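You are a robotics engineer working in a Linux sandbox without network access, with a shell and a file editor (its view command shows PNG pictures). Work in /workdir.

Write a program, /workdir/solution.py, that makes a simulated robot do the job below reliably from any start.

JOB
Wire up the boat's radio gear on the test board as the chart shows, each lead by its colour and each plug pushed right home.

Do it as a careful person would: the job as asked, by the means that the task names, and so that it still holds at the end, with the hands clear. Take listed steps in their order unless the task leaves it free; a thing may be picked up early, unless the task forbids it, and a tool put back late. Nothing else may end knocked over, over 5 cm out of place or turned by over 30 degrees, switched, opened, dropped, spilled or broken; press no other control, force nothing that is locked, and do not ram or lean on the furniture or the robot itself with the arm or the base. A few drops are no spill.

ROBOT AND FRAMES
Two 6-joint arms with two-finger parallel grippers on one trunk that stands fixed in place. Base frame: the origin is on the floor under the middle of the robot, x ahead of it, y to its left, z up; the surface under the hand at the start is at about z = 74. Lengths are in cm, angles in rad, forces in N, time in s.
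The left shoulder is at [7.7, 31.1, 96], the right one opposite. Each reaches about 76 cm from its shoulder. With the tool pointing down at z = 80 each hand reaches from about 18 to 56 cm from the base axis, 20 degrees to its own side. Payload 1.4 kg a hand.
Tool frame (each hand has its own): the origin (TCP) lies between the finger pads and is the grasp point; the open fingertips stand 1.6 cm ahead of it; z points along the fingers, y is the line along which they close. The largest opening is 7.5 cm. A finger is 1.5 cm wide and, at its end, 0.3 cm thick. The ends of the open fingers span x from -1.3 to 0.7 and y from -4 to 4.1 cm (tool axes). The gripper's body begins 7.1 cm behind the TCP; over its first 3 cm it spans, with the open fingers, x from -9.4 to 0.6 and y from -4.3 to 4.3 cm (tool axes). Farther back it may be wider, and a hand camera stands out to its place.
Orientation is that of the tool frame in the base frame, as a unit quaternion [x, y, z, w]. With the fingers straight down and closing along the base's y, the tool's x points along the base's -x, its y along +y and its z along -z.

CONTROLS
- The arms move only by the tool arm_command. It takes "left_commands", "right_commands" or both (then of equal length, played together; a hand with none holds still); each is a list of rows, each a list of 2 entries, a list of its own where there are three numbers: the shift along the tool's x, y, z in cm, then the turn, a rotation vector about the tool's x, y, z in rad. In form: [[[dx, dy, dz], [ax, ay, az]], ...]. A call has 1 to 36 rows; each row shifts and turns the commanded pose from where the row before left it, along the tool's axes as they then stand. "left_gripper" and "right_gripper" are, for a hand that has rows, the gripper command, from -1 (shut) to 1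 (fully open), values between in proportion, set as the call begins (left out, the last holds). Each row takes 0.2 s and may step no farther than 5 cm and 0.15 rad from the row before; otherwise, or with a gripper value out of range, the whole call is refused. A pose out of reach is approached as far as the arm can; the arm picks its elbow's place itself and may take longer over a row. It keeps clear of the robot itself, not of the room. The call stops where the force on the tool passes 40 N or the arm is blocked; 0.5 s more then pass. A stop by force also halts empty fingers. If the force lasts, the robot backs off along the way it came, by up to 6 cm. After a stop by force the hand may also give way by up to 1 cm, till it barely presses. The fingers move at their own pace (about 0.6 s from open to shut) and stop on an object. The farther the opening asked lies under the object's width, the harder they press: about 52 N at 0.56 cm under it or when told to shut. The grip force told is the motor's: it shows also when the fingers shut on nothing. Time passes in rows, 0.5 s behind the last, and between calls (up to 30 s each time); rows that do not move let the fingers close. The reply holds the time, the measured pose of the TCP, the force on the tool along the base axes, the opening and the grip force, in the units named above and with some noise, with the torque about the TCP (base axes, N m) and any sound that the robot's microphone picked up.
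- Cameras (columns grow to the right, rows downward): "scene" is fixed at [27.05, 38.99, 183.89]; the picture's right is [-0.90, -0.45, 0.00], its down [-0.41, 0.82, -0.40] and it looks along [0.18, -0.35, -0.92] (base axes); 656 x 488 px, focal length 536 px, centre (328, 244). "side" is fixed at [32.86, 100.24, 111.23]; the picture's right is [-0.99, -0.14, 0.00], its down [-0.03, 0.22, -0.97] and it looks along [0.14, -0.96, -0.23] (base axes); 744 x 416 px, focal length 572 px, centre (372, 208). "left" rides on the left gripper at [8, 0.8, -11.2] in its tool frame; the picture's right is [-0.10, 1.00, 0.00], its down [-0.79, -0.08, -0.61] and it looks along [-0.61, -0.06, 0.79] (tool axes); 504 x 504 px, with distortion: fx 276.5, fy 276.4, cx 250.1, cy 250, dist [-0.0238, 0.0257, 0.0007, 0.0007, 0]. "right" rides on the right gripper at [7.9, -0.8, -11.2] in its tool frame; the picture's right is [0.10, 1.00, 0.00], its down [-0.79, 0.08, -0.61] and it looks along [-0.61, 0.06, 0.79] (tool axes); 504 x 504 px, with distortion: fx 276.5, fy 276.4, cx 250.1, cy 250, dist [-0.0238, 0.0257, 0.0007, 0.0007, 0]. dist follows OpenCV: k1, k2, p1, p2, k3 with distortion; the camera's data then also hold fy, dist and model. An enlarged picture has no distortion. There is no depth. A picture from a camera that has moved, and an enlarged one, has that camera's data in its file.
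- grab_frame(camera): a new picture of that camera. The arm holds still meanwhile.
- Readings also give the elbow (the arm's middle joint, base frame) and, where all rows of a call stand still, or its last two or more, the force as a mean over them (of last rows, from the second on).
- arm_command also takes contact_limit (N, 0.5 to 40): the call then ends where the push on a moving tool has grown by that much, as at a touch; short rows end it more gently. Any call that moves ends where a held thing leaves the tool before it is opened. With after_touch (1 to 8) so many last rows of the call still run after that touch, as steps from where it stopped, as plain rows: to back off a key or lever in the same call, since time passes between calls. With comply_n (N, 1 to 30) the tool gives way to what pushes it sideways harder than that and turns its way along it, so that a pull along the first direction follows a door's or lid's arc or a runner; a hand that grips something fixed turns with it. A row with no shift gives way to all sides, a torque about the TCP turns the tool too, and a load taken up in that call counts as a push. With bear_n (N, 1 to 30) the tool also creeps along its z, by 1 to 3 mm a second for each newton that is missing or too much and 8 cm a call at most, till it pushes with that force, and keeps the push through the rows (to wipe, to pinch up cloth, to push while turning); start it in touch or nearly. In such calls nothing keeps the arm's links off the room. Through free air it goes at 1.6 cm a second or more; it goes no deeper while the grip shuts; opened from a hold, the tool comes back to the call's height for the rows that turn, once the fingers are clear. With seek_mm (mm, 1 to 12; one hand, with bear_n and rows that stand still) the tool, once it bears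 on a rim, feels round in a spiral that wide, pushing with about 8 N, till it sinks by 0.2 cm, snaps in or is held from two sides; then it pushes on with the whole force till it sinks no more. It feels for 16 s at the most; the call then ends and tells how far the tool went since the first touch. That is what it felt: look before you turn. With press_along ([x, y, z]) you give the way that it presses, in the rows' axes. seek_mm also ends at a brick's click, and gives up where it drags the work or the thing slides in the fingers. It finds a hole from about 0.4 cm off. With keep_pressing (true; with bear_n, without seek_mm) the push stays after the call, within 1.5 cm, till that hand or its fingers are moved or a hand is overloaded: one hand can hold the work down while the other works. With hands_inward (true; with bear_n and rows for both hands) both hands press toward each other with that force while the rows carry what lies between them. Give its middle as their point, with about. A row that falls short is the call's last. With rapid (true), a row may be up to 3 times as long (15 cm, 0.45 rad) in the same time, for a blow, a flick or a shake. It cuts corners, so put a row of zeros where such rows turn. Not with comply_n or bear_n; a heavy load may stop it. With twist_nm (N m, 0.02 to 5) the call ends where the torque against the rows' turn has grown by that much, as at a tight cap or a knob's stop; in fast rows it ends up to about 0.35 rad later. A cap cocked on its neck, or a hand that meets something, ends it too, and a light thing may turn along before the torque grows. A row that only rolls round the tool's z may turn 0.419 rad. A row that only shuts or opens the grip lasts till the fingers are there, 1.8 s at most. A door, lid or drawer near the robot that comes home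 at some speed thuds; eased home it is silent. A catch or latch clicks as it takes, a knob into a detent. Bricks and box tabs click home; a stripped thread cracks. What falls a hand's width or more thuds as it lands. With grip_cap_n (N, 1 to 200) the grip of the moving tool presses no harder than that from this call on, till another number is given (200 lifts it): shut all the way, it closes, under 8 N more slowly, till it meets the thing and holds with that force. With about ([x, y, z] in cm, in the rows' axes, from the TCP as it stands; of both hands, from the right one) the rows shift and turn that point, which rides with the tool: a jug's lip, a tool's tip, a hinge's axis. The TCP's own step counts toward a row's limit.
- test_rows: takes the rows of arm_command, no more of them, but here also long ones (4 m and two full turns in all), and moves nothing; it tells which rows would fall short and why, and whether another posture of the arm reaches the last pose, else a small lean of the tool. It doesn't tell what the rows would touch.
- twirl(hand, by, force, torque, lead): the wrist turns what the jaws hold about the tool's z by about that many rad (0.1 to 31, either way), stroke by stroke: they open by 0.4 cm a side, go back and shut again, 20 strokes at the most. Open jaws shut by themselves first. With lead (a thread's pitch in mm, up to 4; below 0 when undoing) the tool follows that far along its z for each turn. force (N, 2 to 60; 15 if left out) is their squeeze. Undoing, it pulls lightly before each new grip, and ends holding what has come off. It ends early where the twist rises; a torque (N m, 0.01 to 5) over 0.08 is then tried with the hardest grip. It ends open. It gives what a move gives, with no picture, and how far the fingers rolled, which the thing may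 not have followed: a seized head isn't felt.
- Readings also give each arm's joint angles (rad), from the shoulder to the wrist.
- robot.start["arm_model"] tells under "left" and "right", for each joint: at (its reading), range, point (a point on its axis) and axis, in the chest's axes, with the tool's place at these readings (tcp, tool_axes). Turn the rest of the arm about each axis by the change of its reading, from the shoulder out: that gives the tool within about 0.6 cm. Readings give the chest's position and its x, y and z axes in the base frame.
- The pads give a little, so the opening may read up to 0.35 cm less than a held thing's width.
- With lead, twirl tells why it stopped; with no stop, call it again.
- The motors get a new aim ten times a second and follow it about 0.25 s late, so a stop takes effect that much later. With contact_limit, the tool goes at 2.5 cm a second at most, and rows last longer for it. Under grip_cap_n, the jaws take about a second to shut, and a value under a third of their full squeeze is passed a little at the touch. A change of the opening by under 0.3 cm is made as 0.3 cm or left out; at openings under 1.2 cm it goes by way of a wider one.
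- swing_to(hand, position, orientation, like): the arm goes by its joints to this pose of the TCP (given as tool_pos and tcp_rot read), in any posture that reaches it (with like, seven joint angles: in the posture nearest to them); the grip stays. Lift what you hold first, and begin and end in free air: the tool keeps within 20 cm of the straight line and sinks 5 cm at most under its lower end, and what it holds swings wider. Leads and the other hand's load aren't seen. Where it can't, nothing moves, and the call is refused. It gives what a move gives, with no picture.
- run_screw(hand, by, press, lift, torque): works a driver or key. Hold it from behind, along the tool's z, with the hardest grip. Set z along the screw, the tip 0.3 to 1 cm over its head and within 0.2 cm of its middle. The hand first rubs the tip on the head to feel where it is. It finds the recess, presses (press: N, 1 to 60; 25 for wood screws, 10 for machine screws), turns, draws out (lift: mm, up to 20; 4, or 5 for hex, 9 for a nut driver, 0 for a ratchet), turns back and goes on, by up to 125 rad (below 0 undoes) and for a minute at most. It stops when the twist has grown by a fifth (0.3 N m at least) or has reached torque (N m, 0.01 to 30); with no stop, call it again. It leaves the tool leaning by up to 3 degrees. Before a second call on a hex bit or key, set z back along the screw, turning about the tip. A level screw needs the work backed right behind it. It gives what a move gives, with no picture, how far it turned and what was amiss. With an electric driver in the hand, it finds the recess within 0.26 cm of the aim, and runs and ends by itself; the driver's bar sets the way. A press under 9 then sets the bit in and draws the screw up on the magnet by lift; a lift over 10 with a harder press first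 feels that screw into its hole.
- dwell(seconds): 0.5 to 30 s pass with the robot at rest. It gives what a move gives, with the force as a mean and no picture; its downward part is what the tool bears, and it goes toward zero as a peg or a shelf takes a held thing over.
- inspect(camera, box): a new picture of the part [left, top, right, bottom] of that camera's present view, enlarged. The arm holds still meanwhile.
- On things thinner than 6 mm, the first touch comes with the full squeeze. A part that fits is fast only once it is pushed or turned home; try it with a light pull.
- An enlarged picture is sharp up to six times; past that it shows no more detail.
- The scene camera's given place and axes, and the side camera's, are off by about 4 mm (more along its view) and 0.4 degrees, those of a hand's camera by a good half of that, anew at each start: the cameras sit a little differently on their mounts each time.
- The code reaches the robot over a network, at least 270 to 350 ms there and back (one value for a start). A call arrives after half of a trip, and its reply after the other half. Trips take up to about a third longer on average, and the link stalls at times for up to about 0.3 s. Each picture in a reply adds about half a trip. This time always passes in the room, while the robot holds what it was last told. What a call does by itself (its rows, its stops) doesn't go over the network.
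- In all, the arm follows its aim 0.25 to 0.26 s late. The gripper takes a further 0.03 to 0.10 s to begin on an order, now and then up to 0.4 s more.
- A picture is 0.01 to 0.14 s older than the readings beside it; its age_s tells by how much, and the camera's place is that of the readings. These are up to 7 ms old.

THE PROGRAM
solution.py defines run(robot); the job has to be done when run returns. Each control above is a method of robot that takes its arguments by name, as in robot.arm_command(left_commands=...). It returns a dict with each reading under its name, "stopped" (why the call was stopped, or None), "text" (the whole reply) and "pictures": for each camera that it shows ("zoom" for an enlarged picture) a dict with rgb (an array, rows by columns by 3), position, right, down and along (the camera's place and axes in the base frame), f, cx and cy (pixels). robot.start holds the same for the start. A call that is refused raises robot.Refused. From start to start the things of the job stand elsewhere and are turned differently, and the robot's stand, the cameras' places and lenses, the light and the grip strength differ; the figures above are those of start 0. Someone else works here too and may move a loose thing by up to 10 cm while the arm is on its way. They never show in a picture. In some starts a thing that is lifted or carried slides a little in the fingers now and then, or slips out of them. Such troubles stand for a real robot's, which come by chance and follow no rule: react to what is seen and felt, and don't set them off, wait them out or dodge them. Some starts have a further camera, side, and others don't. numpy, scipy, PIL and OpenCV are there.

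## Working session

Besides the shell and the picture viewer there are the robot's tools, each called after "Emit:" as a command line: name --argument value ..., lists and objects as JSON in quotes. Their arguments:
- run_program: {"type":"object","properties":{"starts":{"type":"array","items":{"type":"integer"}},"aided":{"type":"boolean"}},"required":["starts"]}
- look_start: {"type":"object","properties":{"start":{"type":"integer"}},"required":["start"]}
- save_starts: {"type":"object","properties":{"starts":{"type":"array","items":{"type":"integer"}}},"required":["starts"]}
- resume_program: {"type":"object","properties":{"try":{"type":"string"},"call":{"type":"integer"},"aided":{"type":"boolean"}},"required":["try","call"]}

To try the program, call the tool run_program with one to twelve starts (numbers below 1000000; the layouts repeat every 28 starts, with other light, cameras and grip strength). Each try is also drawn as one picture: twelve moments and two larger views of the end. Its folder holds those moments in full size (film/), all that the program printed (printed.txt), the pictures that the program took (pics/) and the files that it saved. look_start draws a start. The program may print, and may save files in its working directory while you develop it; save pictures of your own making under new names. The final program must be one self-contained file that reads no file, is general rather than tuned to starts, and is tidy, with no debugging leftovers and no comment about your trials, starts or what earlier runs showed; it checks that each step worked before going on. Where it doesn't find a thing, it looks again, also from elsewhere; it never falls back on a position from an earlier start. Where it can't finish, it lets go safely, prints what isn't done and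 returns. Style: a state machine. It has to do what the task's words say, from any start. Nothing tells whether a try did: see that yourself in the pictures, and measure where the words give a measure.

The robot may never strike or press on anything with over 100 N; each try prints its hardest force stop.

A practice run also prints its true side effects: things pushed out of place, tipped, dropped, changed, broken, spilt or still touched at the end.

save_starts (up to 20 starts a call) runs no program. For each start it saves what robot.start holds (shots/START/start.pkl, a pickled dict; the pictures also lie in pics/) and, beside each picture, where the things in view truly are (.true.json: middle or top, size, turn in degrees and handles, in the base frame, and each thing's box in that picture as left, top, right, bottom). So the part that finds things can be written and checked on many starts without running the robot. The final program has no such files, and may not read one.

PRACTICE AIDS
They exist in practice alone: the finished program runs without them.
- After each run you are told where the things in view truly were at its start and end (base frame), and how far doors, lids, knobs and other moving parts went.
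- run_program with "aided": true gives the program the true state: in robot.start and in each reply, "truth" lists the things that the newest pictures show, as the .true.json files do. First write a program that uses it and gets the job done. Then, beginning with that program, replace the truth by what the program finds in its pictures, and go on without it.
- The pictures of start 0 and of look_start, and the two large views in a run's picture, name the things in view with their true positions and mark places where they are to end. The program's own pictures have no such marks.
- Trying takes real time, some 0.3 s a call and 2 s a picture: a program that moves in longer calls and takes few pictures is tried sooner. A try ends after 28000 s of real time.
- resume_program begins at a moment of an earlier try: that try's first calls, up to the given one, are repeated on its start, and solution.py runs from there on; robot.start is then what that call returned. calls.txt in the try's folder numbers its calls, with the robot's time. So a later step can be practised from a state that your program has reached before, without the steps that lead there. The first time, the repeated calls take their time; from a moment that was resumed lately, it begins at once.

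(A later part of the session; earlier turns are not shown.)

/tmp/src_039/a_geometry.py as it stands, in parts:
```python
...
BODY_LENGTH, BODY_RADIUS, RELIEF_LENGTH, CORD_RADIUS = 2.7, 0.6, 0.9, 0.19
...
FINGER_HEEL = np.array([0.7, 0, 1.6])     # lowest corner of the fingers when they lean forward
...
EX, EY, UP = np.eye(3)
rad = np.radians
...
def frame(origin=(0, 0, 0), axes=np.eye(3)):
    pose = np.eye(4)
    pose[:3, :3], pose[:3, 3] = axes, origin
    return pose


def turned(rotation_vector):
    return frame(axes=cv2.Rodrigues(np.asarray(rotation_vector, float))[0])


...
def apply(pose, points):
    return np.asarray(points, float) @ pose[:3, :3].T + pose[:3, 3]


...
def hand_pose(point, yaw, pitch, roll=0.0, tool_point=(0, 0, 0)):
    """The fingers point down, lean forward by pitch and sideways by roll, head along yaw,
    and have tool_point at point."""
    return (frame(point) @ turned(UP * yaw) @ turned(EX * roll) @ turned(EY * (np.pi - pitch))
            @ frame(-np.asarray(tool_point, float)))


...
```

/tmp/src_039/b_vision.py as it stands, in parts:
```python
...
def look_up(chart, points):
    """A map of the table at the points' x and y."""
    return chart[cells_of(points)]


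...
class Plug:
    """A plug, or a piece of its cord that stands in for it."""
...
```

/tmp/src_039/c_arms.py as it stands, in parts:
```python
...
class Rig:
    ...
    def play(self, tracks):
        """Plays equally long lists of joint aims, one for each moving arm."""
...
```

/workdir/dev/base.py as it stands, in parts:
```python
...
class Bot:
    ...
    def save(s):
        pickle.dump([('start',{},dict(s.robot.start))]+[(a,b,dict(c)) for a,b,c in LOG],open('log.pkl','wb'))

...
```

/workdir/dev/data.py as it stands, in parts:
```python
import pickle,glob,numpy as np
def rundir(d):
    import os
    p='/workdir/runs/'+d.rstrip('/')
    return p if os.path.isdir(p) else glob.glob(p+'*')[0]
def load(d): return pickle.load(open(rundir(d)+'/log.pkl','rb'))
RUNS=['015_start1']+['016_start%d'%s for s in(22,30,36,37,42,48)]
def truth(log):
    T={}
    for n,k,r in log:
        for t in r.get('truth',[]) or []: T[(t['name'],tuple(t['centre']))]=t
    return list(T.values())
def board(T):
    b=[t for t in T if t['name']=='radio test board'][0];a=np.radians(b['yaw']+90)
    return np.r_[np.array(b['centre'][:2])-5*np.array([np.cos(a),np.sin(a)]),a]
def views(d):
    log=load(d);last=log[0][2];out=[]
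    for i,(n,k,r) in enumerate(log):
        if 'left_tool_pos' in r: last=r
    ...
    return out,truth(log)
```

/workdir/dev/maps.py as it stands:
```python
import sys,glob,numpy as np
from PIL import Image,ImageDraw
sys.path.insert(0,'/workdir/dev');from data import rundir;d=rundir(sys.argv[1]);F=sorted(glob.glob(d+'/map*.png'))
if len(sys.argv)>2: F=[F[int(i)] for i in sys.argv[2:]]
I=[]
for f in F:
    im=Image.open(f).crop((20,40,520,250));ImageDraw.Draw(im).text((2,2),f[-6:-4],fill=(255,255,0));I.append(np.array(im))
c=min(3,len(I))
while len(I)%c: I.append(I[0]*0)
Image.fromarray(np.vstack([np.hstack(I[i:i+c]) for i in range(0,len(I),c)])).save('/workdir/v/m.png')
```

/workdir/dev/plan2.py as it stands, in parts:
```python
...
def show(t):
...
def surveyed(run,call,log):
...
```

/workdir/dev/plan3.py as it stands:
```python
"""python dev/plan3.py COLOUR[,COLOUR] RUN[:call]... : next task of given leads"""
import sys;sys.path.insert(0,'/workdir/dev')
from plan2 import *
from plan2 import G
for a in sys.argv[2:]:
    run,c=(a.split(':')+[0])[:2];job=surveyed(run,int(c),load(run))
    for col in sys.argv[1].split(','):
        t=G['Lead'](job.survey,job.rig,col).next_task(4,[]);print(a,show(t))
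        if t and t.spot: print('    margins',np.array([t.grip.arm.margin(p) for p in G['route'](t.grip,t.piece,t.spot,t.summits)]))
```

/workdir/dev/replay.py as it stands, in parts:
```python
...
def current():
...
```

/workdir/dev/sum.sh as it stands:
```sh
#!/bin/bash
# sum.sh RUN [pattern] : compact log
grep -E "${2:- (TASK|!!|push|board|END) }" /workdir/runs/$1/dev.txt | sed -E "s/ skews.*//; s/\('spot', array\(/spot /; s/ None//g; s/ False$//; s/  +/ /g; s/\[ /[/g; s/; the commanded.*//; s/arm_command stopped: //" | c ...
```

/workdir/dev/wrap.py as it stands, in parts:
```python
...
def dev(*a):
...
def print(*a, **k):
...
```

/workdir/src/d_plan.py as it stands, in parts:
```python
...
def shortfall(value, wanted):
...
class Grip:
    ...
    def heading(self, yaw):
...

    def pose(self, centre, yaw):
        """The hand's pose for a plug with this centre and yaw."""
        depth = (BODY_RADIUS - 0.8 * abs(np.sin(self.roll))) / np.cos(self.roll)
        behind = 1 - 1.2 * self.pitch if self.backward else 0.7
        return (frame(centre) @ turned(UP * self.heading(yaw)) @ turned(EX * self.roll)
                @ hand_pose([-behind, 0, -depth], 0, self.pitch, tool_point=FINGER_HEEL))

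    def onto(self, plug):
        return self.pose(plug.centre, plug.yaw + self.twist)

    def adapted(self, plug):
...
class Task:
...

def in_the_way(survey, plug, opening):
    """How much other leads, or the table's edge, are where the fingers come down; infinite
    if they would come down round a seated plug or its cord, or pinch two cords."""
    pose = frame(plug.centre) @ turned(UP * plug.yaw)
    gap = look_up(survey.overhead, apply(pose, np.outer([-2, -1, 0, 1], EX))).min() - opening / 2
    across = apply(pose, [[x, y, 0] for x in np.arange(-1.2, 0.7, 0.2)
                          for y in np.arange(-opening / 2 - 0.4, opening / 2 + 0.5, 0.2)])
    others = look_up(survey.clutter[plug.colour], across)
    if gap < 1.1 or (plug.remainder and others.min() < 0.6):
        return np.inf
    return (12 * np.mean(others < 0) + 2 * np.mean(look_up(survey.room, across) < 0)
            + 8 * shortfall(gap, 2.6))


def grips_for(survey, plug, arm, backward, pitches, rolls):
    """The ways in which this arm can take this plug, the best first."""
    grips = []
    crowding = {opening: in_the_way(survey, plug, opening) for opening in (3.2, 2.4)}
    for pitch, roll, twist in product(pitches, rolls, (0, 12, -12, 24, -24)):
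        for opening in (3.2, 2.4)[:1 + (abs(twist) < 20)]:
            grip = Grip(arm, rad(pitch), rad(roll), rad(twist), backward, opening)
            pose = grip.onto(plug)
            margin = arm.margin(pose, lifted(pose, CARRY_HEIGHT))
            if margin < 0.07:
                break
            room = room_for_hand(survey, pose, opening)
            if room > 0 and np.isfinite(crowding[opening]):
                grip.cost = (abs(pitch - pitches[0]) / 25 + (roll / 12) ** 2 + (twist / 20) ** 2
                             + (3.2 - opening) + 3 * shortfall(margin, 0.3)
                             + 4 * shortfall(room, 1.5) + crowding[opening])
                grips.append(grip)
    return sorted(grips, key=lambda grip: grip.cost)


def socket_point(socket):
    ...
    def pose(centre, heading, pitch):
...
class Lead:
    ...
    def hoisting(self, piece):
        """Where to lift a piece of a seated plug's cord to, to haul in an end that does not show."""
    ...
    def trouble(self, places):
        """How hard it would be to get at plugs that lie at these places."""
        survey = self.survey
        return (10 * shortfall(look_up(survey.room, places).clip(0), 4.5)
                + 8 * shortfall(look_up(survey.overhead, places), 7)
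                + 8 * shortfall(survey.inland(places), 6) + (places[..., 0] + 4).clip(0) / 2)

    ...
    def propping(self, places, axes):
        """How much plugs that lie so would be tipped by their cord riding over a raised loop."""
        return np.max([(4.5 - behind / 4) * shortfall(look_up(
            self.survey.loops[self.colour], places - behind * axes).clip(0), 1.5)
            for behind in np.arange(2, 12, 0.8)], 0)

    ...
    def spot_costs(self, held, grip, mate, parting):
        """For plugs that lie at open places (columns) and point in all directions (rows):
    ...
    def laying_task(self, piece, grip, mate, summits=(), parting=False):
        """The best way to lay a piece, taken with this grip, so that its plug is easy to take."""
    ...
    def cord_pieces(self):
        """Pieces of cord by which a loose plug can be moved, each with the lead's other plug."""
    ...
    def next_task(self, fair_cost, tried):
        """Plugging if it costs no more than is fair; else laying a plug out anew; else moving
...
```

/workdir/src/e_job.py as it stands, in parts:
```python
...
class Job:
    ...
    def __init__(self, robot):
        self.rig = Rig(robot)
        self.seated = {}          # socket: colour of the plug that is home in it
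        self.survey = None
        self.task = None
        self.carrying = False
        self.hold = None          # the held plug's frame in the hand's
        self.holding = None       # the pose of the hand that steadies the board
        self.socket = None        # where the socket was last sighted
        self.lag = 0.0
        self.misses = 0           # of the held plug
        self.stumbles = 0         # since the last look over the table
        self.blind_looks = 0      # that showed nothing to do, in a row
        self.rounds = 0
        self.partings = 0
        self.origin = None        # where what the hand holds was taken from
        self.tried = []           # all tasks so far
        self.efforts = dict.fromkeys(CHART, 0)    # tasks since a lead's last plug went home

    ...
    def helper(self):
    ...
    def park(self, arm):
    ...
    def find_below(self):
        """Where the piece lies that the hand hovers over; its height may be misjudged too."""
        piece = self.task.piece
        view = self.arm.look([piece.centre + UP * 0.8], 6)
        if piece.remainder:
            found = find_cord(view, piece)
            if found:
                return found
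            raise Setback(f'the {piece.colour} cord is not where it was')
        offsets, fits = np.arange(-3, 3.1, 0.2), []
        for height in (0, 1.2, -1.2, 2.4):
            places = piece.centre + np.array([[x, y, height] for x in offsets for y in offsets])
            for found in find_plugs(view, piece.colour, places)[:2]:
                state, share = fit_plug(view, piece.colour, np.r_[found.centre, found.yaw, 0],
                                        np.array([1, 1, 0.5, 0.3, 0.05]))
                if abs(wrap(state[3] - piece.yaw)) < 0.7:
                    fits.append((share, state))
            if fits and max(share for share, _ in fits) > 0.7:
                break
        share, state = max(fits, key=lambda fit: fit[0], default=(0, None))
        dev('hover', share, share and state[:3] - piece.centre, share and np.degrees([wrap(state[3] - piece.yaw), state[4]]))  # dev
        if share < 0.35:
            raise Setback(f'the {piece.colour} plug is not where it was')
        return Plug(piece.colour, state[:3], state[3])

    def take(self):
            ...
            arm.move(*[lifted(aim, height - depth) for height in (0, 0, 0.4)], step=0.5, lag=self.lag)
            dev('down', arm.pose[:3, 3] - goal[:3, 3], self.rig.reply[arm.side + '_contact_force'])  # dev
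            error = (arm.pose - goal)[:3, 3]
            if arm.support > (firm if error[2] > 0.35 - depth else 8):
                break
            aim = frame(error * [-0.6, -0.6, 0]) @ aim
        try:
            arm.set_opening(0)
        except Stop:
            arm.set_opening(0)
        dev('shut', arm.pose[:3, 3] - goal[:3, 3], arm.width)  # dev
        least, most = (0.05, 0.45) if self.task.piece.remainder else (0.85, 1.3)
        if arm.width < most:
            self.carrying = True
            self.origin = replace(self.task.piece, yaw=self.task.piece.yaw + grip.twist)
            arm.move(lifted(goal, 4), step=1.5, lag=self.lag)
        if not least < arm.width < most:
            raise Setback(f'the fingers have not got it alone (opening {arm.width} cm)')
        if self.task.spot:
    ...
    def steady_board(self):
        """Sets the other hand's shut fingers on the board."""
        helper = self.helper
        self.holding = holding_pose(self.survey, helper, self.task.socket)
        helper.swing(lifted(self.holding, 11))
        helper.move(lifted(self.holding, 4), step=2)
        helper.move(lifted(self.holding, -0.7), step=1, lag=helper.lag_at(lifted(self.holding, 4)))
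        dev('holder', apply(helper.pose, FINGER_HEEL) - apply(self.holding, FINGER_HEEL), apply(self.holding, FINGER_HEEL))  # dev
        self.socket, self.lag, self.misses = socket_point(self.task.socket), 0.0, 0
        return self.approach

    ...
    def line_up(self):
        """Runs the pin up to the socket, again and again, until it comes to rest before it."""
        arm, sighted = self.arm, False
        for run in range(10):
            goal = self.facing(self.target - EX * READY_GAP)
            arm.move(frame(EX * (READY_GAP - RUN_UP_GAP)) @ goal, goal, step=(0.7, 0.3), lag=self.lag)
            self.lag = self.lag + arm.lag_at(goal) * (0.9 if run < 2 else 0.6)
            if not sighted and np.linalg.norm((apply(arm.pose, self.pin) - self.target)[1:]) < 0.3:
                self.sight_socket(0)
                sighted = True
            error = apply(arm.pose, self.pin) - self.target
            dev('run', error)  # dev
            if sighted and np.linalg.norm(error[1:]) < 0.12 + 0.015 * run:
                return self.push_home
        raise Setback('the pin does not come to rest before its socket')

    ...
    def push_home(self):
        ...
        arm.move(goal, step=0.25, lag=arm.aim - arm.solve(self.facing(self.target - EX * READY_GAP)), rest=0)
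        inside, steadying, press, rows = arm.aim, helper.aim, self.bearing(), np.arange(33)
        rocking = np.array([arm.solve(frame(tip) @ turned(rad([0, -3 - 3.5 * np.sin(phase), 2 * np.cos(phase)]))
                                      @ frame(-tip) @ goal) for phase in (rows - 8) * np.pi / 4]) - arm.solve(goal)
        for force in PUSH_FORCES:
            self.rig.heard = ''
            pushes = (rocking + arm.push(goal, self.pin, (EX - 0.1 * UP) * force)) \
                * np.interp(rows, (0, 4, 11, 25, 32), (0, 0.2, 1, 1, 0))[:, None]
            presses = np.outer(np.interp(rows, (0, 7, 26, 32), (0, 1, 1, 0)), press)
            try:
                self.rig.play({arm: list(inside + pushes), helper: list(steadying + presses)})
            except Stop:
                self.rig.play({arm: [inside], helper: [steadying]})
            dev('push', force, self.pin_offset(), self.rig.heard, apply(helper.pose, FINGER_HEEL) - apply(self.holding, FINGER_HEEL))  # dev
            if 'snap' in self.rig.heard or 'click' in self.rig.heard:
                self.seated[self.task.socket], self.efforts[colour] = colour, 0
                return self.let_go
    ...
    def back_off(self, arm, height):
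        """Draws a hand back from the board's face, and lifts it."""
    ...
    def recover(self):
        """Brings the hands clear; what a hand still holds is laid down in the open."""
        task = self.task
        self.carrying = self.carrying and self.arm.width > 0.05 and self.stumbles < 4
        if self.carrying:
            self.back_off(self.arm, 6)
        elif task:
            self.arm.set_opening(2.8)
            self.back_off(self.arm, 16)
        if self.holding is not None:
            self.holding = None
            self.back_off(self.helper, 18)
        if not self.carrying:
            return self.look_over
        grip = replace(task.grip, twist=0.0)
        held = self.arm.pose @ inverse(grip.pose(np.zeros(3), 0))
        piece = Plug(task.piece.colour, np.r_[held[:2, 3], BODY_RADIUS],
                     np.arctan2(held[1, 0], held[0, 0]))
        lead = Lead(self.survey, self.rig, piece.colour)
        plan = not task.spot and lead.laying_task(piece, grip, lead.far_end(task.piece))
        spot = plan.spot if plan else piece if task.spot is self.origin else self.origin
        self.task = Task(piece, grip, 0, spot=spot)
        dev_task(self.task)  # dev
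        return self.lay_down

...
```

```bash
cd /workdir; python dev/maps.py 042_start106 2 3 4 5 6 13; cp v/m.png v/m1.png; python dev/maps.py 042_start107 3 4 5 6 8 17; python -c "
from PIL import Image;import numpy as np
Image.fromarray(np.vstack([np.array(Image.open('v/m1.png')),np.array(Image.open('v/m.png'))])).save('v/m.png')"; ls runs/042_start106/film
```

```text
00_0s.png
01_35s.png
02_60s.png
03_98s.png
04_143s.png
05_200s.png
06_249s.png
07_347s.png
08_433s.png
09_599s.png
10_703s.png
11_814s.png
```

View /workdir/v/m.png

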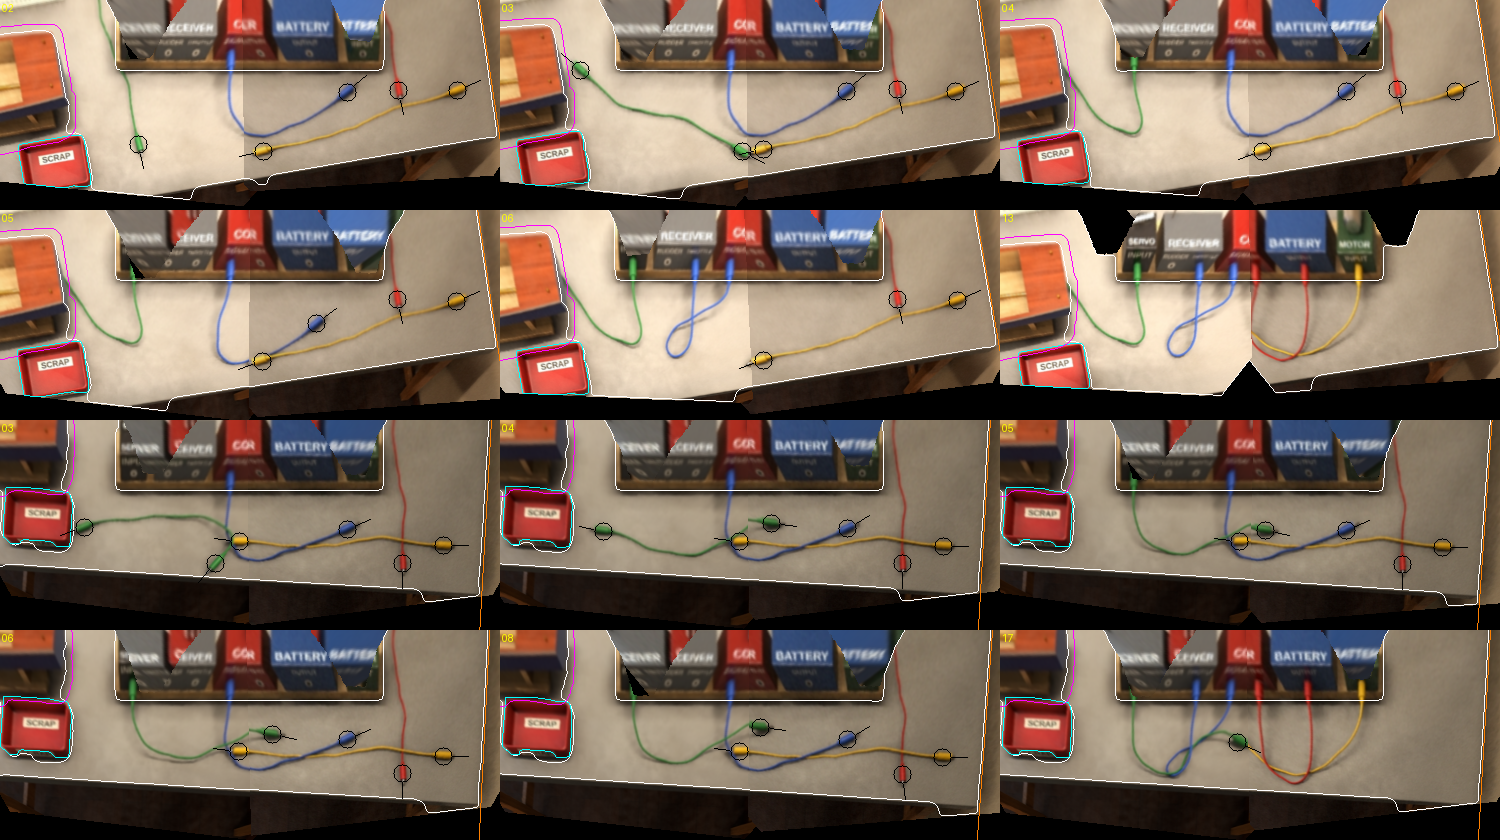

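```bash
cd /workdir; awk '$1>=157 && $1<=245' runs/042_start107/dev.txt | grep -E ' (hover|hold|shut|down|!!) ' | cut -c1-120; echo; dev/sum.sh 042_start104 ' (TASK|!!|STOPPED) ' | cut -c1-150 | sed -n 3,44p | sed -E 's/arm_command stopped in //; s/\(the readings.*//' | uniq -f4 | cut -c1-140
```

```text
162 hover 0.75 [-0.45 -0.5   0.52] [ 13.52 -17.32]
166 down [ 0.02 -0.12 -0.03] [0.6, -0.9, 0.1]
167 down [ 0.09 -0.22 -0.27] [-0.4, 1.0, 3.3]
168 shut [ 0.09 -0.23 -0.29] 1.08
170 hold [0.04 0.06 0.01] [  3.27 -17.08] 0.76 1.08
170 !! take: the plug sits badly in the fingers
188 hover 0.76 [ 0.02 -0.01  0.64] [ 13.66 -16.84]
192 down [ 0.09 -0.35  0.77] [-0.2, 0.0, 0.5]
193 down [ 0.12 -0.34  0.36] [0.6, 0.8, 0.3]
194 down [-0.02 -0.14 -0.31] [1.0, -0.8, 0.2]
195 down [ 0.   -0.2  -0.36] [-0.5, 0.8, 5.5]
196 shut [-0.06 -0.18 -0.44] 1.08
198 hold [-0.1  -0.04 -0.05] [-0.26 -2.71] 0.16 1.08
198 !! take: the plug does not show between the fingers
216 hover 0.78 [-0.43 -0.76 -0.39] [ 20.44 -13.09]
218 down [ 0.06 -0.26 -0.05] [-0.4, -0.1, 6.9]
219 shut [ 0.47 -0.09 -0.09] 1.08
237 hover 0.75 [-0.95 -0.95  0.54] [ 19.81 -24.2 ]
239 down [-0.01 -0.04 -0.37] [-0.7, 1.5, 4.4]
240 down [-0.02 -0.05 -0.4 ] [-0.9, 2.9, 6.7]
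241 shut [-0.01 -0.28 -0.5 ] 1.10
243 hold [-0.37 -0.07 -0.1 ] [-0.27 -2.03] 0.16 1.10
243 !! take: the plug does not show between the fingers

65 TASK blue [-2.4 27.2] 24.00 left [42. 0. 0.] False 3.20 cost 1.85 socket 12.00 ()
99 !! line_up: the pin does not come to rest before its socket
101 TASK blue [-5.66 12.22] -1.00 left [42. 0. 0.] False 3.20 cost 0 socket spot [-6. , 25.8]), 48) ()
116 TASK blue [-5.4 26.2] 36.00 left [35. 0. 0.] False 3.20 cost 2.35 socket 12.00 ()
156 STOPPED row 11 (right hand): the arm was blocked (hand on something outside)
211 !! push_home: the blue plug does not go home
213 TASK blue [-5.7 12.49] -1.00 left [35. 0. 0.] False 3.20 cost 0 socket spot [-6. , 25.8]), 48) ()
228 TASK blue [-5.2 26.2] 36.00 left [20. 0. 0.] False 3.20 cost 7.86 socket spot [-6. , 25.8]), 48) ()
249 TASK blue [-5. 25.8] 42.00 left [35. 0. 0.] False 3.20 cost 8.37 socket 12.00 ()
285 TASK green [-10.2 29.4] 174.00 left [20. 0. 0.] True 3.20 cost 6.76 socket spot [-17.2, 0.6]), -180) [[-3.0, 30.0, 26.0], [-21.0, 30.0, 
317 TASK green [-8.6 30.8] 90.00 left [35. 7. -24.] False 3.20 cost 5.48 socket 23.20 ()
355 TASK green [-17.6 -1. ] -96.00 left [35. 0. 0.] False 3.20 cost 1.10 socket 17.00 ()
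387 !! approach: the plug sits badly in the fingers
389 TASK green [-6.21 17.94] -2.00 left [35. 0. 0.] False 3.20 cost 0 socket spot [-8.8, -5. ]), -60) ()
397 !! lay_down: the hand does not get to the spot
398 TASK green [-6.97 -0.33] -44.00 left [35. 0. 0.] False 3.20 cost 0 socket spot [-17.9 , -3.31]), -94) ()
399 !! lay_down: the lead is caught
400 TASK green [-6.91 2.8 ] -35.00 left [35. 0. 0.] False 3.20 cost 0 socket spot [-6.91, 2.8 ]), -35) ()
401 !! lay_down: the lead is caught
403 !! look_over: swing_to was refused: it found no way there; nothing moved
410 TASK green [-17.01 14.49] -72.00 left [15. 0. 0.] False 3.20 cost 11.54 socket spot [-10.08, 9.93]), -84) () 15.25
432 TASK green [-10.2 3.2] 156.00 right [20. 0. 0.] True 2.40 cost 9.32 socket spot [-8.8, -6.4]), -72) ()
463 TASK green [-8.6 -5.4] -102.00 left [42. 7. 12.] False 3.20 cost 2.13 socket 17.00 ()
500 TASK yellow [-14.2 1.2] 102.00 right [35. 0. 0.] False 3.20 cost 0.02 socket 0.80 ()
543 TASK yellow [-13. -34.4] -96.00 right [35. 0. 0.] False 3.20 cost 0.10 socket -22.65 ()
581 TASK red [-11.2 -31.8] 168.00 right [20. 0. 0.] True 3.20 cost 4.32 socket spot [-7.4, -6.4]), 84) [[-3.0, -34.0, 26.0], [-24.0, -34.0, 
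617 TASK red [-22. -37.8] -120.00 right [35. 0. 0.] False 3.20 cost 1.27 socket -13.05 ()
651 TASK red [-1.8 -3.2] 12.00 right [42. 0. 0.] False 3.20 cost 1.24 socket -4.20 ()
658 STOPPED row 7 (right hand): the force on the tool passed its limit at 48 N 
658 !! take: stopped in row 7 (right hand): the force on the tool passed its limit at 48 N 
665 TASK red [-1.8 -3.2] 12.00 right [42. 0. 0.] False 3.20 cost 3.39 socket -4.20 ()
```

```bash
cd /workdir; cat dev/fits.py | head -40; sed -n '/^def fit_plug/,/^def search_ring/p' src/b_vision.py | head -70
```

```text
"""python dev/fits.py RUN name:call ... [RUN name:call ...] -> v/t.png with the present code's fits"""
import sys,os;sys.path.insert(0,'/workdir/dev')
from replay import *
G=current();G['dev']=lambda *a:None;np=G['np']
want={}
for arg in sys.argv[1:]:
    if ':' not in arg: run=arg;want[run]=[];continue
    name,n=arg.split(':');want[run].append((name,int(n)))
ims=[];lab=[]
for run,W in want.items():
    f=f'/tmp/cap_{run}.pkl';C=pickle.load(open(f,'rb')) if os.path.exists(f) else []
    need={n for _,n in W}-{r[0] for r in C}
    if need: C+=capture(run,keep=need);pickle.dump(C,open(f,'wb'))
    for name,n in W:
        R=[refit(G,rec,1.3) for rec in C if rec[0]==n and name in rec[1]]
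        r,im,v=max(R,key=lambda x:x[0] if np.isscalar(x[0]) else x[0][1]);print(run,name,n,r);ims.append(im);lab.append(f'{run[-2:]} {n}')
tile(ims,'/workdir/v/t.png',4 if len(ims)>6 else 3,size=400 if len(ims)>6 else 504,labels=lab)
def fit_plug(view, colour, guess, spread, start=None, held=False):
    """A plug's state (see plug_frame) from its outline, and the share of it that fits."""
    own = np.array(LEAD_SHADES[colour], np.float32)
    values = (np.clip(view.shades[..., 1:] @ own / (own @ own), 0.05, 1.3)
              * np.clip(view.shades[..., 0] + 2.3, 0, 1))
    state = np.array(guess if start is None else start, float)
    scale = view.scale_at(state[:3])

    def errors(state):
        return ((view.project(apply(plug_frame(state), points)) - edges) * normals).sum(1)

    def residuals(state):
        return np.r_[robust(errors(state) / tolerance)[found] * tolerance / (0.04 * scale),
                     (state - guess) / spread]

    for reach in (0.3, 0.2, 0.12, 0.07, 0.04):
        points, pixels, normals = plug_outline(view, state)
        edges, found = find_edges(view, values, pixels, normals, max(3, round(reach * scale)))
        visible = (abs(points[:, 1]) < 0.45) | (points[:, 0] < -1.15) | (not held)
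        found &= visible
        tolerance = max(1.2, reach * scale / 3)
        state = best_fit(residuals, state, spread)
    return state, (found & (abs(errors(state)) < max(1.2, 0.035 * scale))).sum() / visible.sum()


def search_ring(view, guess, span):
```

```bash
cd /workdir; python dev/fits.py 042_start107 plug:188 plug:198 plug:243 2>&1 | cut -c1-200; awk '$1>=116 && $1<=211' runs/042_start104/dev.txt | grep -E ' (push|holder|ring) ' | cut -c1-120 | head -14; awk '$1>=65 && $1<=99' runs/042_start104/dev.txt | grep -E ' (run|hold|holder|ring|first) ' | cut -c1-120;  awk '$1>=355 && $1<=403' runs/042_start104/dev.txt | grep -E ' (push|hold|tow|laid|!!) ' | cut -c1-120
```

```text
042_start107 plug 188 (array([-6.98, -4.61,  1.25, -1.54, -0.29]), np.float64(0.7631578947368421))
042_start107 plug 198 (array([-0.1 , -0.04, -0.05, -0.  , -0.05]), np.float64(0.16279069767441862))
042_start107 plug 243 (array([-0.37, -0.07, -0.1 , -0.  , -0.04]), np.float64(0.16279069767441862))
133 holder [0.13 0.27 0.38] [ 2.8 -4.4  7. ]
135 ring [0.03 0.07 0.06] 0.57
137 ring [ 0.03 -0.09 -0.02] 0.17
144 push 15 [ 0.29 -0.12  0.38]  [0.13 0.25 0.35]
146 ring [ 0.03  0.78 -0.18] 0.17
148 ring [ 0.03 -0.4   0.87] 0.14
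150 ring [0.14 0.02 0.08] 1.00
153 ring [ 0.13 -0.16 -0.08] 0.24
157 push 15 [ 0.19 -0.03  0.3 ]  [0.1  0.25 0.34]
159 ring [0.14 0.98 0.12] 0.12
161 ring [0.19 0.05 0.12] 0.62
164 ring [ 0.18  0.16 -0.05] 0.19
168 push 15 [ 0.75  0.03 -0.14]  [0.07 0.23 0.35]
170 push 18 [ 0.81 -0.02 -0.12]  [0.08 0.21 0.33]
78 hold [0.14 0.05 0.19] [-0.29  0.35] 0.74 1.06
81 hold [0.16 0.01 0.23] [-0.09  0.2 ] 0.77 1.06
84 holder [-0.07  0.33  0.98] [ 2.8 -4.4  7. ]
85 first [-2.92  0.74  0.47]
86 hold [0.17 0.04 0.19] [-0.04  0.15] 0.77 1.06
86 ring [ 0.01 -0.    0.04] 0.36
87 first [-2.77  0.37 -0.17]
88 hold [0.22 0.03 0.19] [0.08 0.31] 0.74 1.06
88 ring [ 0.08 -0.02  0.06] 0.76
89 run [-0.36 -0.4   0.34]
90 run [-0.49 -0.58  0.15]
92 hold [0.27 0.04 0.17] [0.05 0.43] 0.77 1.06
92 ring [ 0.1  -0.04  0.06] 0.44
92 run [-0.7  -0.05 -0.27]
93 run [-0.67  0.1  -0.26]
94 run [-0.6  -0.26  0.13]
95 run [-0.83  0.14 -0.25]
96 run [-1.01  0.14 -0.36]
97 run [-0.99  0.28 -0.44]
98 run [-0.83  0.17 -0.29]
99 run [-0.86  0.22 -0.36]
366 hold [-0.32  0.02  0.04] [0.14 6.94] 0.67 1.06
369 hold [-0.51  0.05 -0.  ] [0.36 6.5 ] 0.67 1.06
374 hold [-0.54  0.03  0.01] [0.5  6.56] 0.64 1.06
377 hold [-0.52  0.02 -0.01] [0.45 6.61] 0.69 1.06
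385 push 15 [ 0.35 -0.16  1.02]  [-0.26  0.35  0.05]
387 hold [-0.6   0.    0.02] [0.53 6.62] 0.67 1.09
387 !! approach: the plug sits badly in the fingers
390 tow 0.88 [-7. 18. 10.] [2.3, -2.4, 0.0]
391 tow 1.27 [-8. 17. 11.] [-1.4, 1.0, -0.2]
392 tow 1.14 [-8. 12. 10.] [-1.6, 2.6, 0.5]
393 tow 1.13 [-8.  8. 10.] [-2.1, 3.2, -0.1]
394 tow 1.15 [-8.  3. 10.] [-2.0, 3.8, -0.2]
395 tow 1.57 [-8. -1. 10.] [-1.8, 3.7, -0.7]
396 tow 2.68 [-9. -2.  9.] [-2.6, 4.3, -0.2]
397 laid [0.64 2.25 7.49] 1.09 [-3.1, 3.9, 0.2]
397 !! lay_down: the hand does not get to the spot
399 tow 8.66 [-8.  3. 19.] [0.3, 0.5, -1.9]
399 !! lay_down: the lead is caught
401 tow 4.11 [-7.  3. 17.] [-0.1, -0.3, 1.4]
401 !! lay_down: the lead is caught
403 !! look_over: swing_to was refused: it found no way there; nothing moved
```

View /workdir/v/t.png

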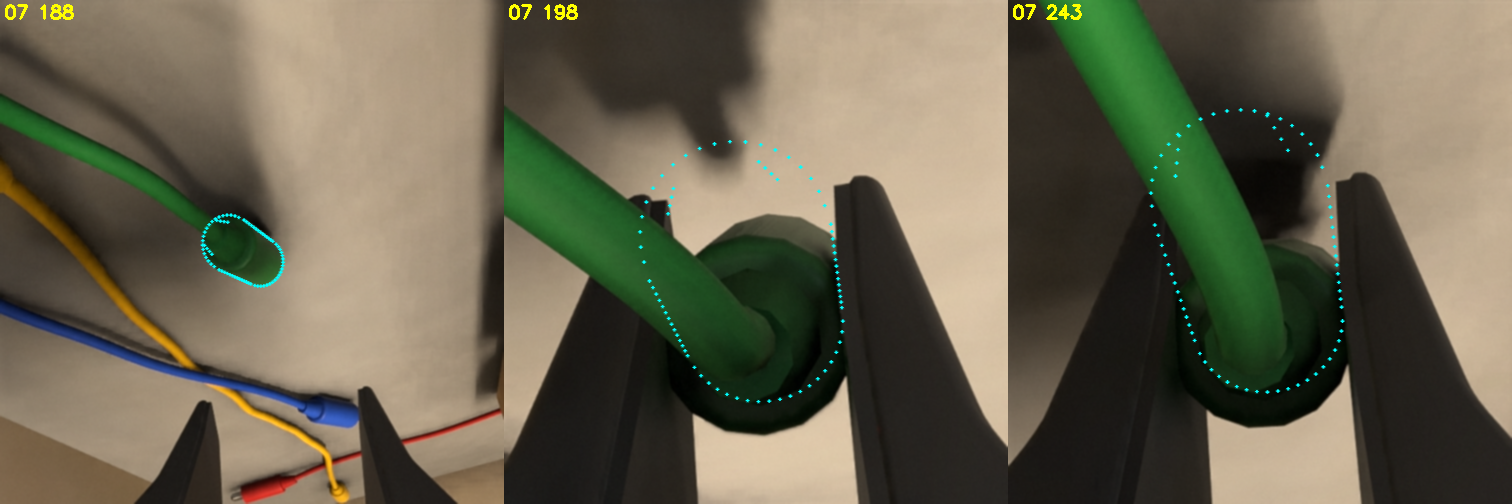

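```bash
cd /workdir; cat > /tmp/tilt.py <<'E'
import glob,re,numpy as np
R=[]
for f in sorted(glob.glob('/workdir/runs/03[89]*/dev.txt')+glob.glob('/workdir/runs/042*/dev.txt')):
    h=None
    for l in open(f):
        w=l.split()
        if len(w)<2: continue
        n=[float(x) for x in re.findall(r'-?\d+\.?\d*(?:e-?\d+)?',l.split(w[1],1)[1])] if w[1] in('hover','hold') else None
        if w[1]=='TASK': h=None
        if w[1]=='hover' and len(n)==6: h=n
        if w[1]=='hold' and h: R.append(h+n[:6]);h=None
R=np.array(R);print(len(R))
for lo,hi in((-40,-12),(-12,-8),(-8,-5),(-5,-2),(-2,2),(2,5),(5,40)):
    m=(R[:,5]>=lo)&(R[:,5]<hi);g=m&(R[:,11]>.35)
    print(lo,hi,m.sum(),'unfit',(m&~g).sum(),'z %.2f'%R[m,3].mean(),'hold rise %.1f+-%.1f'%(R[g,10].mean(),R[g,10].std()),'x %.2f+-%.2f'%(R[g,6].mean(),R[g,6].std()), np.round(R[m][:,[5,10,11]],1).tolist() if m.sum()<14 else '')
E
python /tmp/tilt.py
cat > /tmp/blk.py <<'E'
import sys;sys.path.insert(0,'/workdir/dev')
from data import *
from scipy.spatial.transform import Rotation as Ro
out=[]
for d in sorted(glob.glob('/workdir/runs/042*')):
    log=load(d.split('/')[-1]);last=log[0][2]
    for i,(n,k,r) in enumerate(log):
        if n=='arm_command' and len(k.get('left_commands',[]))>=33 and 'right_commands' in k:
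            o={}
            for s in('left','right'):
                p=np.zeros(3);A=Ro.identity();m=[0,0]
                for a,b in k[s+'_commands']: p=p+A.apply(a);A=A*Ro.from_rotvec(b);m=np.maximum(m,[np.linalg.norm(p),A.magnitude()])
                o[s]=m
            h=max(o,key=lambda s:o[s][0]);out.append((round(o[h][0],1),round(o[h][1],2),h[0],d[-3:],len(k['left_commands']),(r.get('stopped') or '')[11:42]))
        if 'left_tool_pos' in r: last=r
    del log
import collections
for k,v in sorted(collections.Counter((round(o[0]),round(o[1],1),o[2],o[5]) for o in out).items()): print(*k,v)
E
python /tmp/blk.py
```

```text
243
-40 -12 4 unfit 2 z 0.26 hold rise -15.5+-1.6 x 0.04+-0.00 [[-15.1, -13.9, 0.4], [-17.3, -17.1, 0.8], [-16.8, -2.7, 0.2], [-24.2, -2.0, 0.2]]
-12 -8 6 unfit 0 z 0.19 hold rise -4.6+-3.1 x 0.11+-0.38 [[-8.7, -4.9, 0.6], [-10.0, -7.9, 0.5], [-9.5, -1.6, 0.7], [-8.4, -5.8, 0.8], [-8.0, 0.6, 0.7], [-9.0, -7.7, 0.6]]
-8 -5 6 unfit 1 z 0.31 hold rise -7.8+-4.3 x 0.19+-0.11 [[-7.3, -0.0, 0.7], [-6.7, -9.6, 0.6], [-7.9, 3.7, 0.2], [-6.5, -10.8, 0.7], [-6.0, -12.1, 0.8], [-5.8, -6.5, 0.6]]
-5 -2 25 unfit 1 z 0.01 hold rise -2.8+-4.0 x 0.02+-0.34 
-2 2 174 unfit 4 z 0.07 hold rise 1.2+-2.2 x -0.08+-0.28 
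2 5 24 unfit 0 z 0.30 hold rise 3.4+-2.0 x -0.22+-0.28 
5 40 4 unfit 2 z 1.23 hold rise 14.3+-5.5 x 0.10+-0.15 [[7.1, -0.3, 0.3], [6.6, 2.3, 0.3], [7.4, 19.8, 0.5], [5.1, 8.8, 0.8]]
12 0.4 r  1
13 0.4 l  1
13 0.5 r  1
13 0.5 r row 28 (right hand): the force  1
14 0.4 l  2
14 0.5 l  13
14 0.5 l row 10 (left hand): the force o 1
14 0.5 l row 11 (left hand): the force o 1
14 0.5 l row 12 (left hand): the arm was 1
14 0.5 l row 12 (left hand): the force o 1
14 0.5 r  17
14 0.5 r row 10 (right hand): the arm wa 5
14 0.5 r row 11 (right hand): the arm wa 2
14 0.5 r row 12 (right hand): the arm wa 1
15 0.4 r  1
15 0.5 l  6
15 0.5 l row 22 (left hand): the arm was 1
15 0.5 r  2
16 0.5 l  11
16 0.5 l row 10 (left hand): the arm was 5
16 0.5 r  2
16 0.6 l row 10 (right hand): the arm wa 1
16 0.6 r  2
16 0.7 l row 10 (right hand): the arm wa 1
17 0.6 l  3
18 0.5 l  1
18 0.6 l  1
18 0.6 r  2
18 0.7 l row 10 (right hand): the arm wa 2
19 0.6 l  2
```

```bash
cd /workdir; cat > /tmp/blk.py <<'E'
import sys;sys.path.insert(0,'/workdir/dev')
from data import *
from replay import current
G=current();np.set_printoptions(precision=2,suppress=True,linewidth=200)
from scipy.spatial.transform import Rotation as Ro
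out=[]
for d in sorted(glob.glob('/workdir/runs/042*')+glob.glob('/workdir/runs/039*')):
    log=load(d.split('/')[-1]);last=log[0][2]
    for i,(n,k,r) in enumerate(log):
        if n=='arm_command' and len(k.get('left_commands',[]))>=33 and 'right_commands' in k:
            st=(r.get('stopped') or '')
            for s in('left','right'):
                T=G['frame'](last[s+'_tool_pos'],Ro.from_quat(last[s+'_tcp_rot']).as_matrix());j0=G['joints_for'](s,T);P0=T[:3,3].copy()
                T0=T.copy()
                for a,b in k[s+'_commands'][:12]: T=T@G['frame'](a,Ro.from_rotvec(b).as_matrix())
                dj=G['joints_for'](s,T)-j0
                out.append((np.linalg.norm(T[:3,3]-P0),np.linalg.norm(G['rotation_of'](G['inverse'](T0)@T)),*dj,*j0,G['joint_margin'](j0+dj),(s in st)*(1 if 'blocked' in st else 2),int(d.split('start')[1])))
        if 'left_tool_pos' in r: last=r
    del log
O=np.array(out);np.save('/tmp/blk.npy',O)
print('pos rot | dj | j0 | margin stop run')
seen=set()
for o in O[O[:,-2]>0]:
    key=(o[-1],round(o[0]),o[-2])
    if key not in seen: print(o[:2],o[2:8],o[8:14],o[14:]);seen.add(key)
N=O[O[:,-2]==0];print(len(N),'max abs dj unstopped',abs(N[:,2:8]).max(0),'min margin',np.sort(N[:,14])[:12])
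E
python /tmp/blk.py
```

```text
pos rot | dj | j0 | margin stop run
[15.01  0.52] [ 0.01  0.12  0.13  0.27 -0.   -0.  ] [ 0.36  0.69  1.49  0.57  1.55 -0.  ] [ 0.59  2.   32.  ]
[15.83  0.55] [ 0.01  0.13  0.12  0.29 -0.03  0.  ] [ 0.49  0.71  1.49  0.51  1.6  -0.  ] [ 0.59  2.   45.  ]
[17.    0.71] [-0.03 -0.08  0.03 -0.64  0.17 -0.03] [0.42 0.61 1.85 0.33 1.76 0.43] [ 0.72  1.   52.  ]
[19.42  0.79] [-0.03 -0.08  0.02 -0.71  0.2  -0.04] [0.43 0.62 1.85 0.34 1.77 0.45] [ 0.71  1.   52.  ]
[21.82  0.88] [-0.04 -0.09  0.01 -0.79  0.22 -0.05] [0.42 0.63 1.83 0.31 1.78 0.44] [ 0.7  1.  52. ]
[13.74  0.47] [ 0.01  0.12  0.12  0.23 -0.03  0.  ] [0.37 0.7  1.53 0.59 1.62 0.03] [ 0.6  1.  52. ]
[14.19  0.49] [ 0.    0.12  0.12  0.24  0.   -0.01] [ 0.29  0.73  1.43  0.63  1.56 -0.  ] [ 0.56  2.   77.  ]
[14.19  0.49] [ 0.    0.12  0.13  0.24 -0.   -0.  ] [0.29 0.73 1.45 0.64 1.56 0.  ] [ 0.57  1.   77.  ]
[14.61  0.5 ] [ 0.01  0.13  0.13  0.24 -0.   -0.  ] [0.42 0.8  1.34 0.65 1.56 0.01] [ 0.51  1.   77.  ]
[14.1   0.49] [ 0.    0.13  0.12  0.24  0.01 -0.01] [0.22 0.77 1.36 0.68 1.55 0.04] [  0.52   2.   103.  ]
[14.72  0.5 ] [ 0.01  0.13  0.13  0.24  0.   -0.01] [0.34 0.83 1.29 0.68 1.54 0.03] [  0.49   1.   103.  ]
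[14.26  0.49] [ 0.01  0.13  0.12  0.23  0.01 -0.01] [ 0.24  0.84  1.25  0.72  1.53 -0.  ] [  0.47   1.   104.  ]
[13.83  0.48] [ 0.    0.12  0.12  0.23  0.   -0.  ] [ 0.29  0.74  1.42  0.66  1.56 -0.  ] [  0.55   2.   105.  ]
[15.72  0.53] [ 0.01  0.13  0.13  0.26 -0.02  0.  ] [0.54 0.88 1.2  0.67 1.59 0.02] [  0.45   1.   108.  ]
[14.32  0.5 ] [ 0.01  0.12  0.13  0.24 -0.01 -0.  ] [ 0.4   0.75  1.39  0.66  1.55 -0.03] [  0.54   2.   110.  ]
[14.32  0.5 ] [ 0.01  0.12  0.13  0.24 -0.01 -0.01] [ 0.41  0.75  1.4   0.66  1.54 -0.02] [  0.55   1.   110.  ]
[13.09  0.46] [ 0.01  0.12  0.12  0.22 -0.01 -0.01] [0.32 0.68 1.53 0.64 1.58 0.08] [  0.6   2.  110. ]
321 max abs dj unstopped [0.11 0.15 0.16 0.77 0.42 0.06] min margin [0.32 0.32 0.33 0.35 0.35 0.36 0.36 0.37 0.37 0.37 0.37 0.37]
```

```bash
cd /workdir; python - <<'E'
s=open('src/d_plan.py').read()
s=s.replace('''    def pose(self, centre, yaw):
        """The hand's pose for a plug with this centre and yaw."""
        depth = (BODY_RADIUS - 0.8 * abs(np.sin(self.roll))) / np.cos(self.roll)
        behind = 1 - 1.2 * self.pitch if self.backward else 0.7
        return (frame(centre) @ turned(UP * self.heading(yaw)) @ turned(EX * self.roll)
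                @ hand_pose([-behind, 0, -depth], 0, self.pitch, tool_point=FINGER_HEEL))

    def onto(self, plug):
        return self.pose(plug.centre, plug.yaw + self.twist)
''','''    def pose(self, centre, yaw, dip=0.0):
        """The hand's pose for a plug with this centre and yaw, whose pin points down by dip."""
        depth = (BODY_RADIUS - 0.8 * abs(np.sin(self.roll))) / np.cos(self.roll)
        behind = 1 - 1.2 * self.pitch if self.backward else 0.7
        return (frame(centre) @ turned(UP * self.heading(yaw)) @ turned(EX * self.roll)
                @ turned(EY * dip * (self.pitch > rad(30) and not self.backward))
                @ hand_pose([-behind, 0, -depth], 0, self.pitch, tool_point=FINGER_HEEL))

    def onto(self, plug):
        return self.pose(plug.centre, plug.yaw + self.twist, plug.dip)
''')
s=s.replace('''        return (10 * shortfall(look_up(survey.room, places).clip(0), 4.5)
''','''        low, tall, _ = [look_up(distance, places).clip(0) for _, distance in survey.obstacles]
        return (8 * shortfall(look_up(survey.room, places).clip(0), 4.5)
                + 5 * shortfall(low, 6) + 8 * shortfall(tall, 6)
''')
s=s.replace('''        return np.max([(4.5 - behind / 4) * shortfall(look_up(
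            self.survey.loops[self.colour], places - behind * axes).clip(0), 1.5)
            for behind in np.arange(2, 12, 0.8)], 0)''','''        return np.max([(most - behind / 4) * shortfall(
            look_up(distances, places - behind * axes).clip(0), 1.5)
            for most, distances in ((4.5, self.survey.loops[self.colour]), (7, self.survey.overhead))
            for behind in np.arange(2, 12, 0.8)], 0)''')
open('src/d_plan.py','w').write(s)
e=open('src/e_job.py').read()
e=e.replace("return Plug(piece.colour, state[:3], state[3])","return Plug(piece.colour, state[:3], state[3], dip=np.clip(-1.3 * (state[4] + 0.04), 0, 0.5))")
e=e.replace("< 0.12 + 0.015 * run","< 0.12 + 0.003 * run ** 2 + 0.005 * run")
e=e.replace("""            except Stop:
                self.rig.play({arm: [inside], helper: [steadying]})
""","""            except Stop as stop:
                self.rig.play({arm: [inside], helper: [steadying]})
                if helper.side in str(stop):
                    self.firmness *= 0.8
""").replace("presses = np.outer(np.interp(rows, (0, 7, 26, 32), (0, 1, 1, 0)), press)","presses = np.outer(np.interp(rows, (0, 7, 26, 32), (0, 1, 1, 0)), press * self.firmness)")
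e=e.replace("""        self.socket, self.lag, self.misses = socket_point(self.task.socket), 0.0, 0
""","""        self.socket, self.lag = socket_point(self.task.socket), 0.0
        self.misses, self.firmness = 0, 1.0
""").replace("""        self.socket = None        # where the socket was last sighted
""","""        self.firmness = 1.0       # the share of its full press that this hand can give
        self.socket = None        # where the socket was last sighted
""")
e=e.replace("""            self.back_off(self.helper, 18)
""","""            self.back_off(self.helper, 18)
            self.park(self.helper)
""")
open('src/e_job.py','w').write(e)
E
grep -n "class Plug" -A22 src/b_vision.py; ls runs/042_start106/state* | tr '\n' ' '; dev/sum.sh 042_start110 ' (TASK|!!) ' | grep -A1 green | cut -c1-150
```

```text
232:class Plug:
233-    """A plug, or a piece of its cord that stands in for it."""
234-    colour: str
235-    centre: np.ndarray        # of its body
236-    yaw: float                # where its pin points
237-    score: float = 0.0
238-    remainder: float = 0.0    # of a piece of cord: how far ahead of it the plug is
239-
240-    @property
241-    def tail(self):
242-        """Where the cord comes out."""
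243-        return self.centre - (BODY_LENGTH / 2 + RELIEF_LENGTH) * direction(self.yaw)
244-
245-
246-def seated_plug(colour, socket):
247-    return Plug(colour, np.array([-BODY_LENGTH / 2, socket, SOCKET_HEIGHT]), 0.0)
248-
249-
250-def plug_template():
251-    """Points about a lying plug's centre with weights: for its body and cord, against
252-    anything of its colour beside and before them."""
253-    groups = [(1.0, product(np.linspace(-1.1, 1.1, 7), (-0.4, 0, 0.4))),
254-              (0.3, product((-1.9, -2.3, -2.7, -3.1), (0,))),
runs/042_start106/state0.pkl runs/042_start106/state133.pkl runs/042_start106/state154.pkl runs/042_start106/state187.pkl runs/042_start106/state222.pkl runs/042_start106/state24.pkl runs/042_start106/state255.pkl runs/042_start106/state288.pkl runs/042_start106/state324.pkl runs/042_start106/state358.pkl runs/042_start106/state363.pkl runs/042_start106/state368.pkl runs/042_start106/state373.pkl runs/042_start106/state374.pkl runs/042_start106/state375.pkl runs/042_start106/state380.pkl runs/042_start106/state385.pkl runs/042_start106/state390.pkl runs/042_start106/state395.pkl runs/042_start106/state396.pkl runs/042_start106/state397.pkl runs/042_start106/state59.pkl runs/042_start106/state92.pkl 65 TASK green [-4. 34.6] 174.00 left [20. 14. 0.] True 2.40 cost 8.43 socket spot [-14.4, 4.8]), -168) [[-3.0, 32.0, 26.0], [-21.0, 32.0, 30.0]]
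98 TASK green [-12.2 33.6] 114.00 right [35. -7. -12.] False 3.20 cost 7.68 socket spot [-6. , 31.4]), 72) ()
124 TASK green [-4.8 33.4] 96.00 left [35. 0. -12.] False 3.20 cost 4.54 socket 23.20 ()
161 TASK green [-7.74 9.81] -89.00 left [15. 0. 0.] False 3.20 cost 8.73 socket spot [-9.66, 4.56]), -84) () 10.25
184 TASK green [-8.56 10.42] -63.00 right [15. 0. 0.] True 3.20 cost 10.32 socket spot [-7.19, 10.54]), -84) () 14.25
209 TASK green [-7.54 10.79] -60.00 right [15. 0. 0.] False 3.20 cost 12.85 socket spot [-10.9 , 7.69]), -60) () 12.25
214 !! take: the green cord is not where it was
221 TASK green [-7.31 10.56] -60.00 left [15. 0. 0.] False 3.20 cost 15.59 socket spot [-9.03, 7.12]), -72) () 12.25
226 !! take: the green cord is not where it was
233 TASK blue [-5.2 -20.6] -48.00 right [20. 0. 0.] False 3.20 cost 4.80 socket spot [-15.8, -14.8]), -84) ()
--
459 TASK green [-12.8 5.2] 144.00 right [20. 0. 0.] True 2.40 cost 11.22 socket spot [-15.8, 2. ]), -96) ()
489 TASK green [-15.6 0.6] -36.00 left [35. 0. -24.] False 3.20 cost 1.78 socket 17.00 ()
530 !! All eight plugs are home.
```

```bash
cd /workdir; python - <<'E'
s=open('src/b_vision.py').read()
s=s.replace("""    remainder: float = 0.0    # of a piece of cord: how far ahead of it the plug is
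""","""    remainder: float = 0.0    # of a piece of cord: how far ahead of it the plug is
    dip: float = 0.0          # of its pin, where the cord props up its tail
""")
open('src/b_vision.py','w').write(s)
E
./build.sh; cat > /tmp/q3.py <<'E'
import sys;sys.path.insert(0,'/workdir/dev')
from plan2 import *
from plan2 import G
run,c,col=sys.argv[1],int(sys.argv[2]),sys.argv[3]
job=surveyed(run,c,load(run))
L=G['Lead'](job.survey,job.rig,col)
for piece,mate in L.cord_pieces():
    o=''
    for arm in job.rig.arms:
        for b in(0,1):
            gs=G['grips_for'](job.survey,piece,arm,bool(b),(15,),(0,))
            if gs:
                S=L.hoisting(piece);t=L.laying_task(piece,gs[0],mate,S);sp,ya,co=L.spot_costs(replace(piece,yaw=piece.yaw+gs[0].twist),gs[0],mate,False)
                o+=' %s%d g%.1f min%.1f %s'%(arm.side[0],b,gs[0].cost,co.min(),t and round(t.cost,1))
    print(piece.centre[:2],round(np.degrees(piece.yaw)),piece.remainder,round(G['in_the_way'](job.survey,piece,3.2),1),o)
print(show(L.next_task(4,[])))
E
python /tmp/q3.py 042_start106 133 green; python dev/plan3.py green 042_start106:92 | grep -v margins; python dev/maps.py 042_start110 3 4 5 6 7 8
```

```text
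[-0.24 36.9 ] 41 4.25 0.4 
[-1.74 35.58] 37 6.25 0.0 
[-3.44 34.53] 32 8.25 0.0 
[-5.14 33.48] 33 10.25 0.0 
[-6.78 32.33] 37 12.25 0.0 
[-8.35 31.1 ] 38 14.25 0.0 
[-9.92 29.86] 46 16.25 0.0 
[-11.08  28.24] 59 18.25 0.0  l0 g2.9 min14.9 None
[-11.96  26.44] 67 20.25 2.1  l0 g1.8 min113.6 None
[-12.63  24.56] 80 22.25 inf 
None
042_start106:92 green [-0.2 33.8] 48 left [ 42.  14. -12.] back=0 op 3.2 cost 5.6 sock 23.2 rem 0
```

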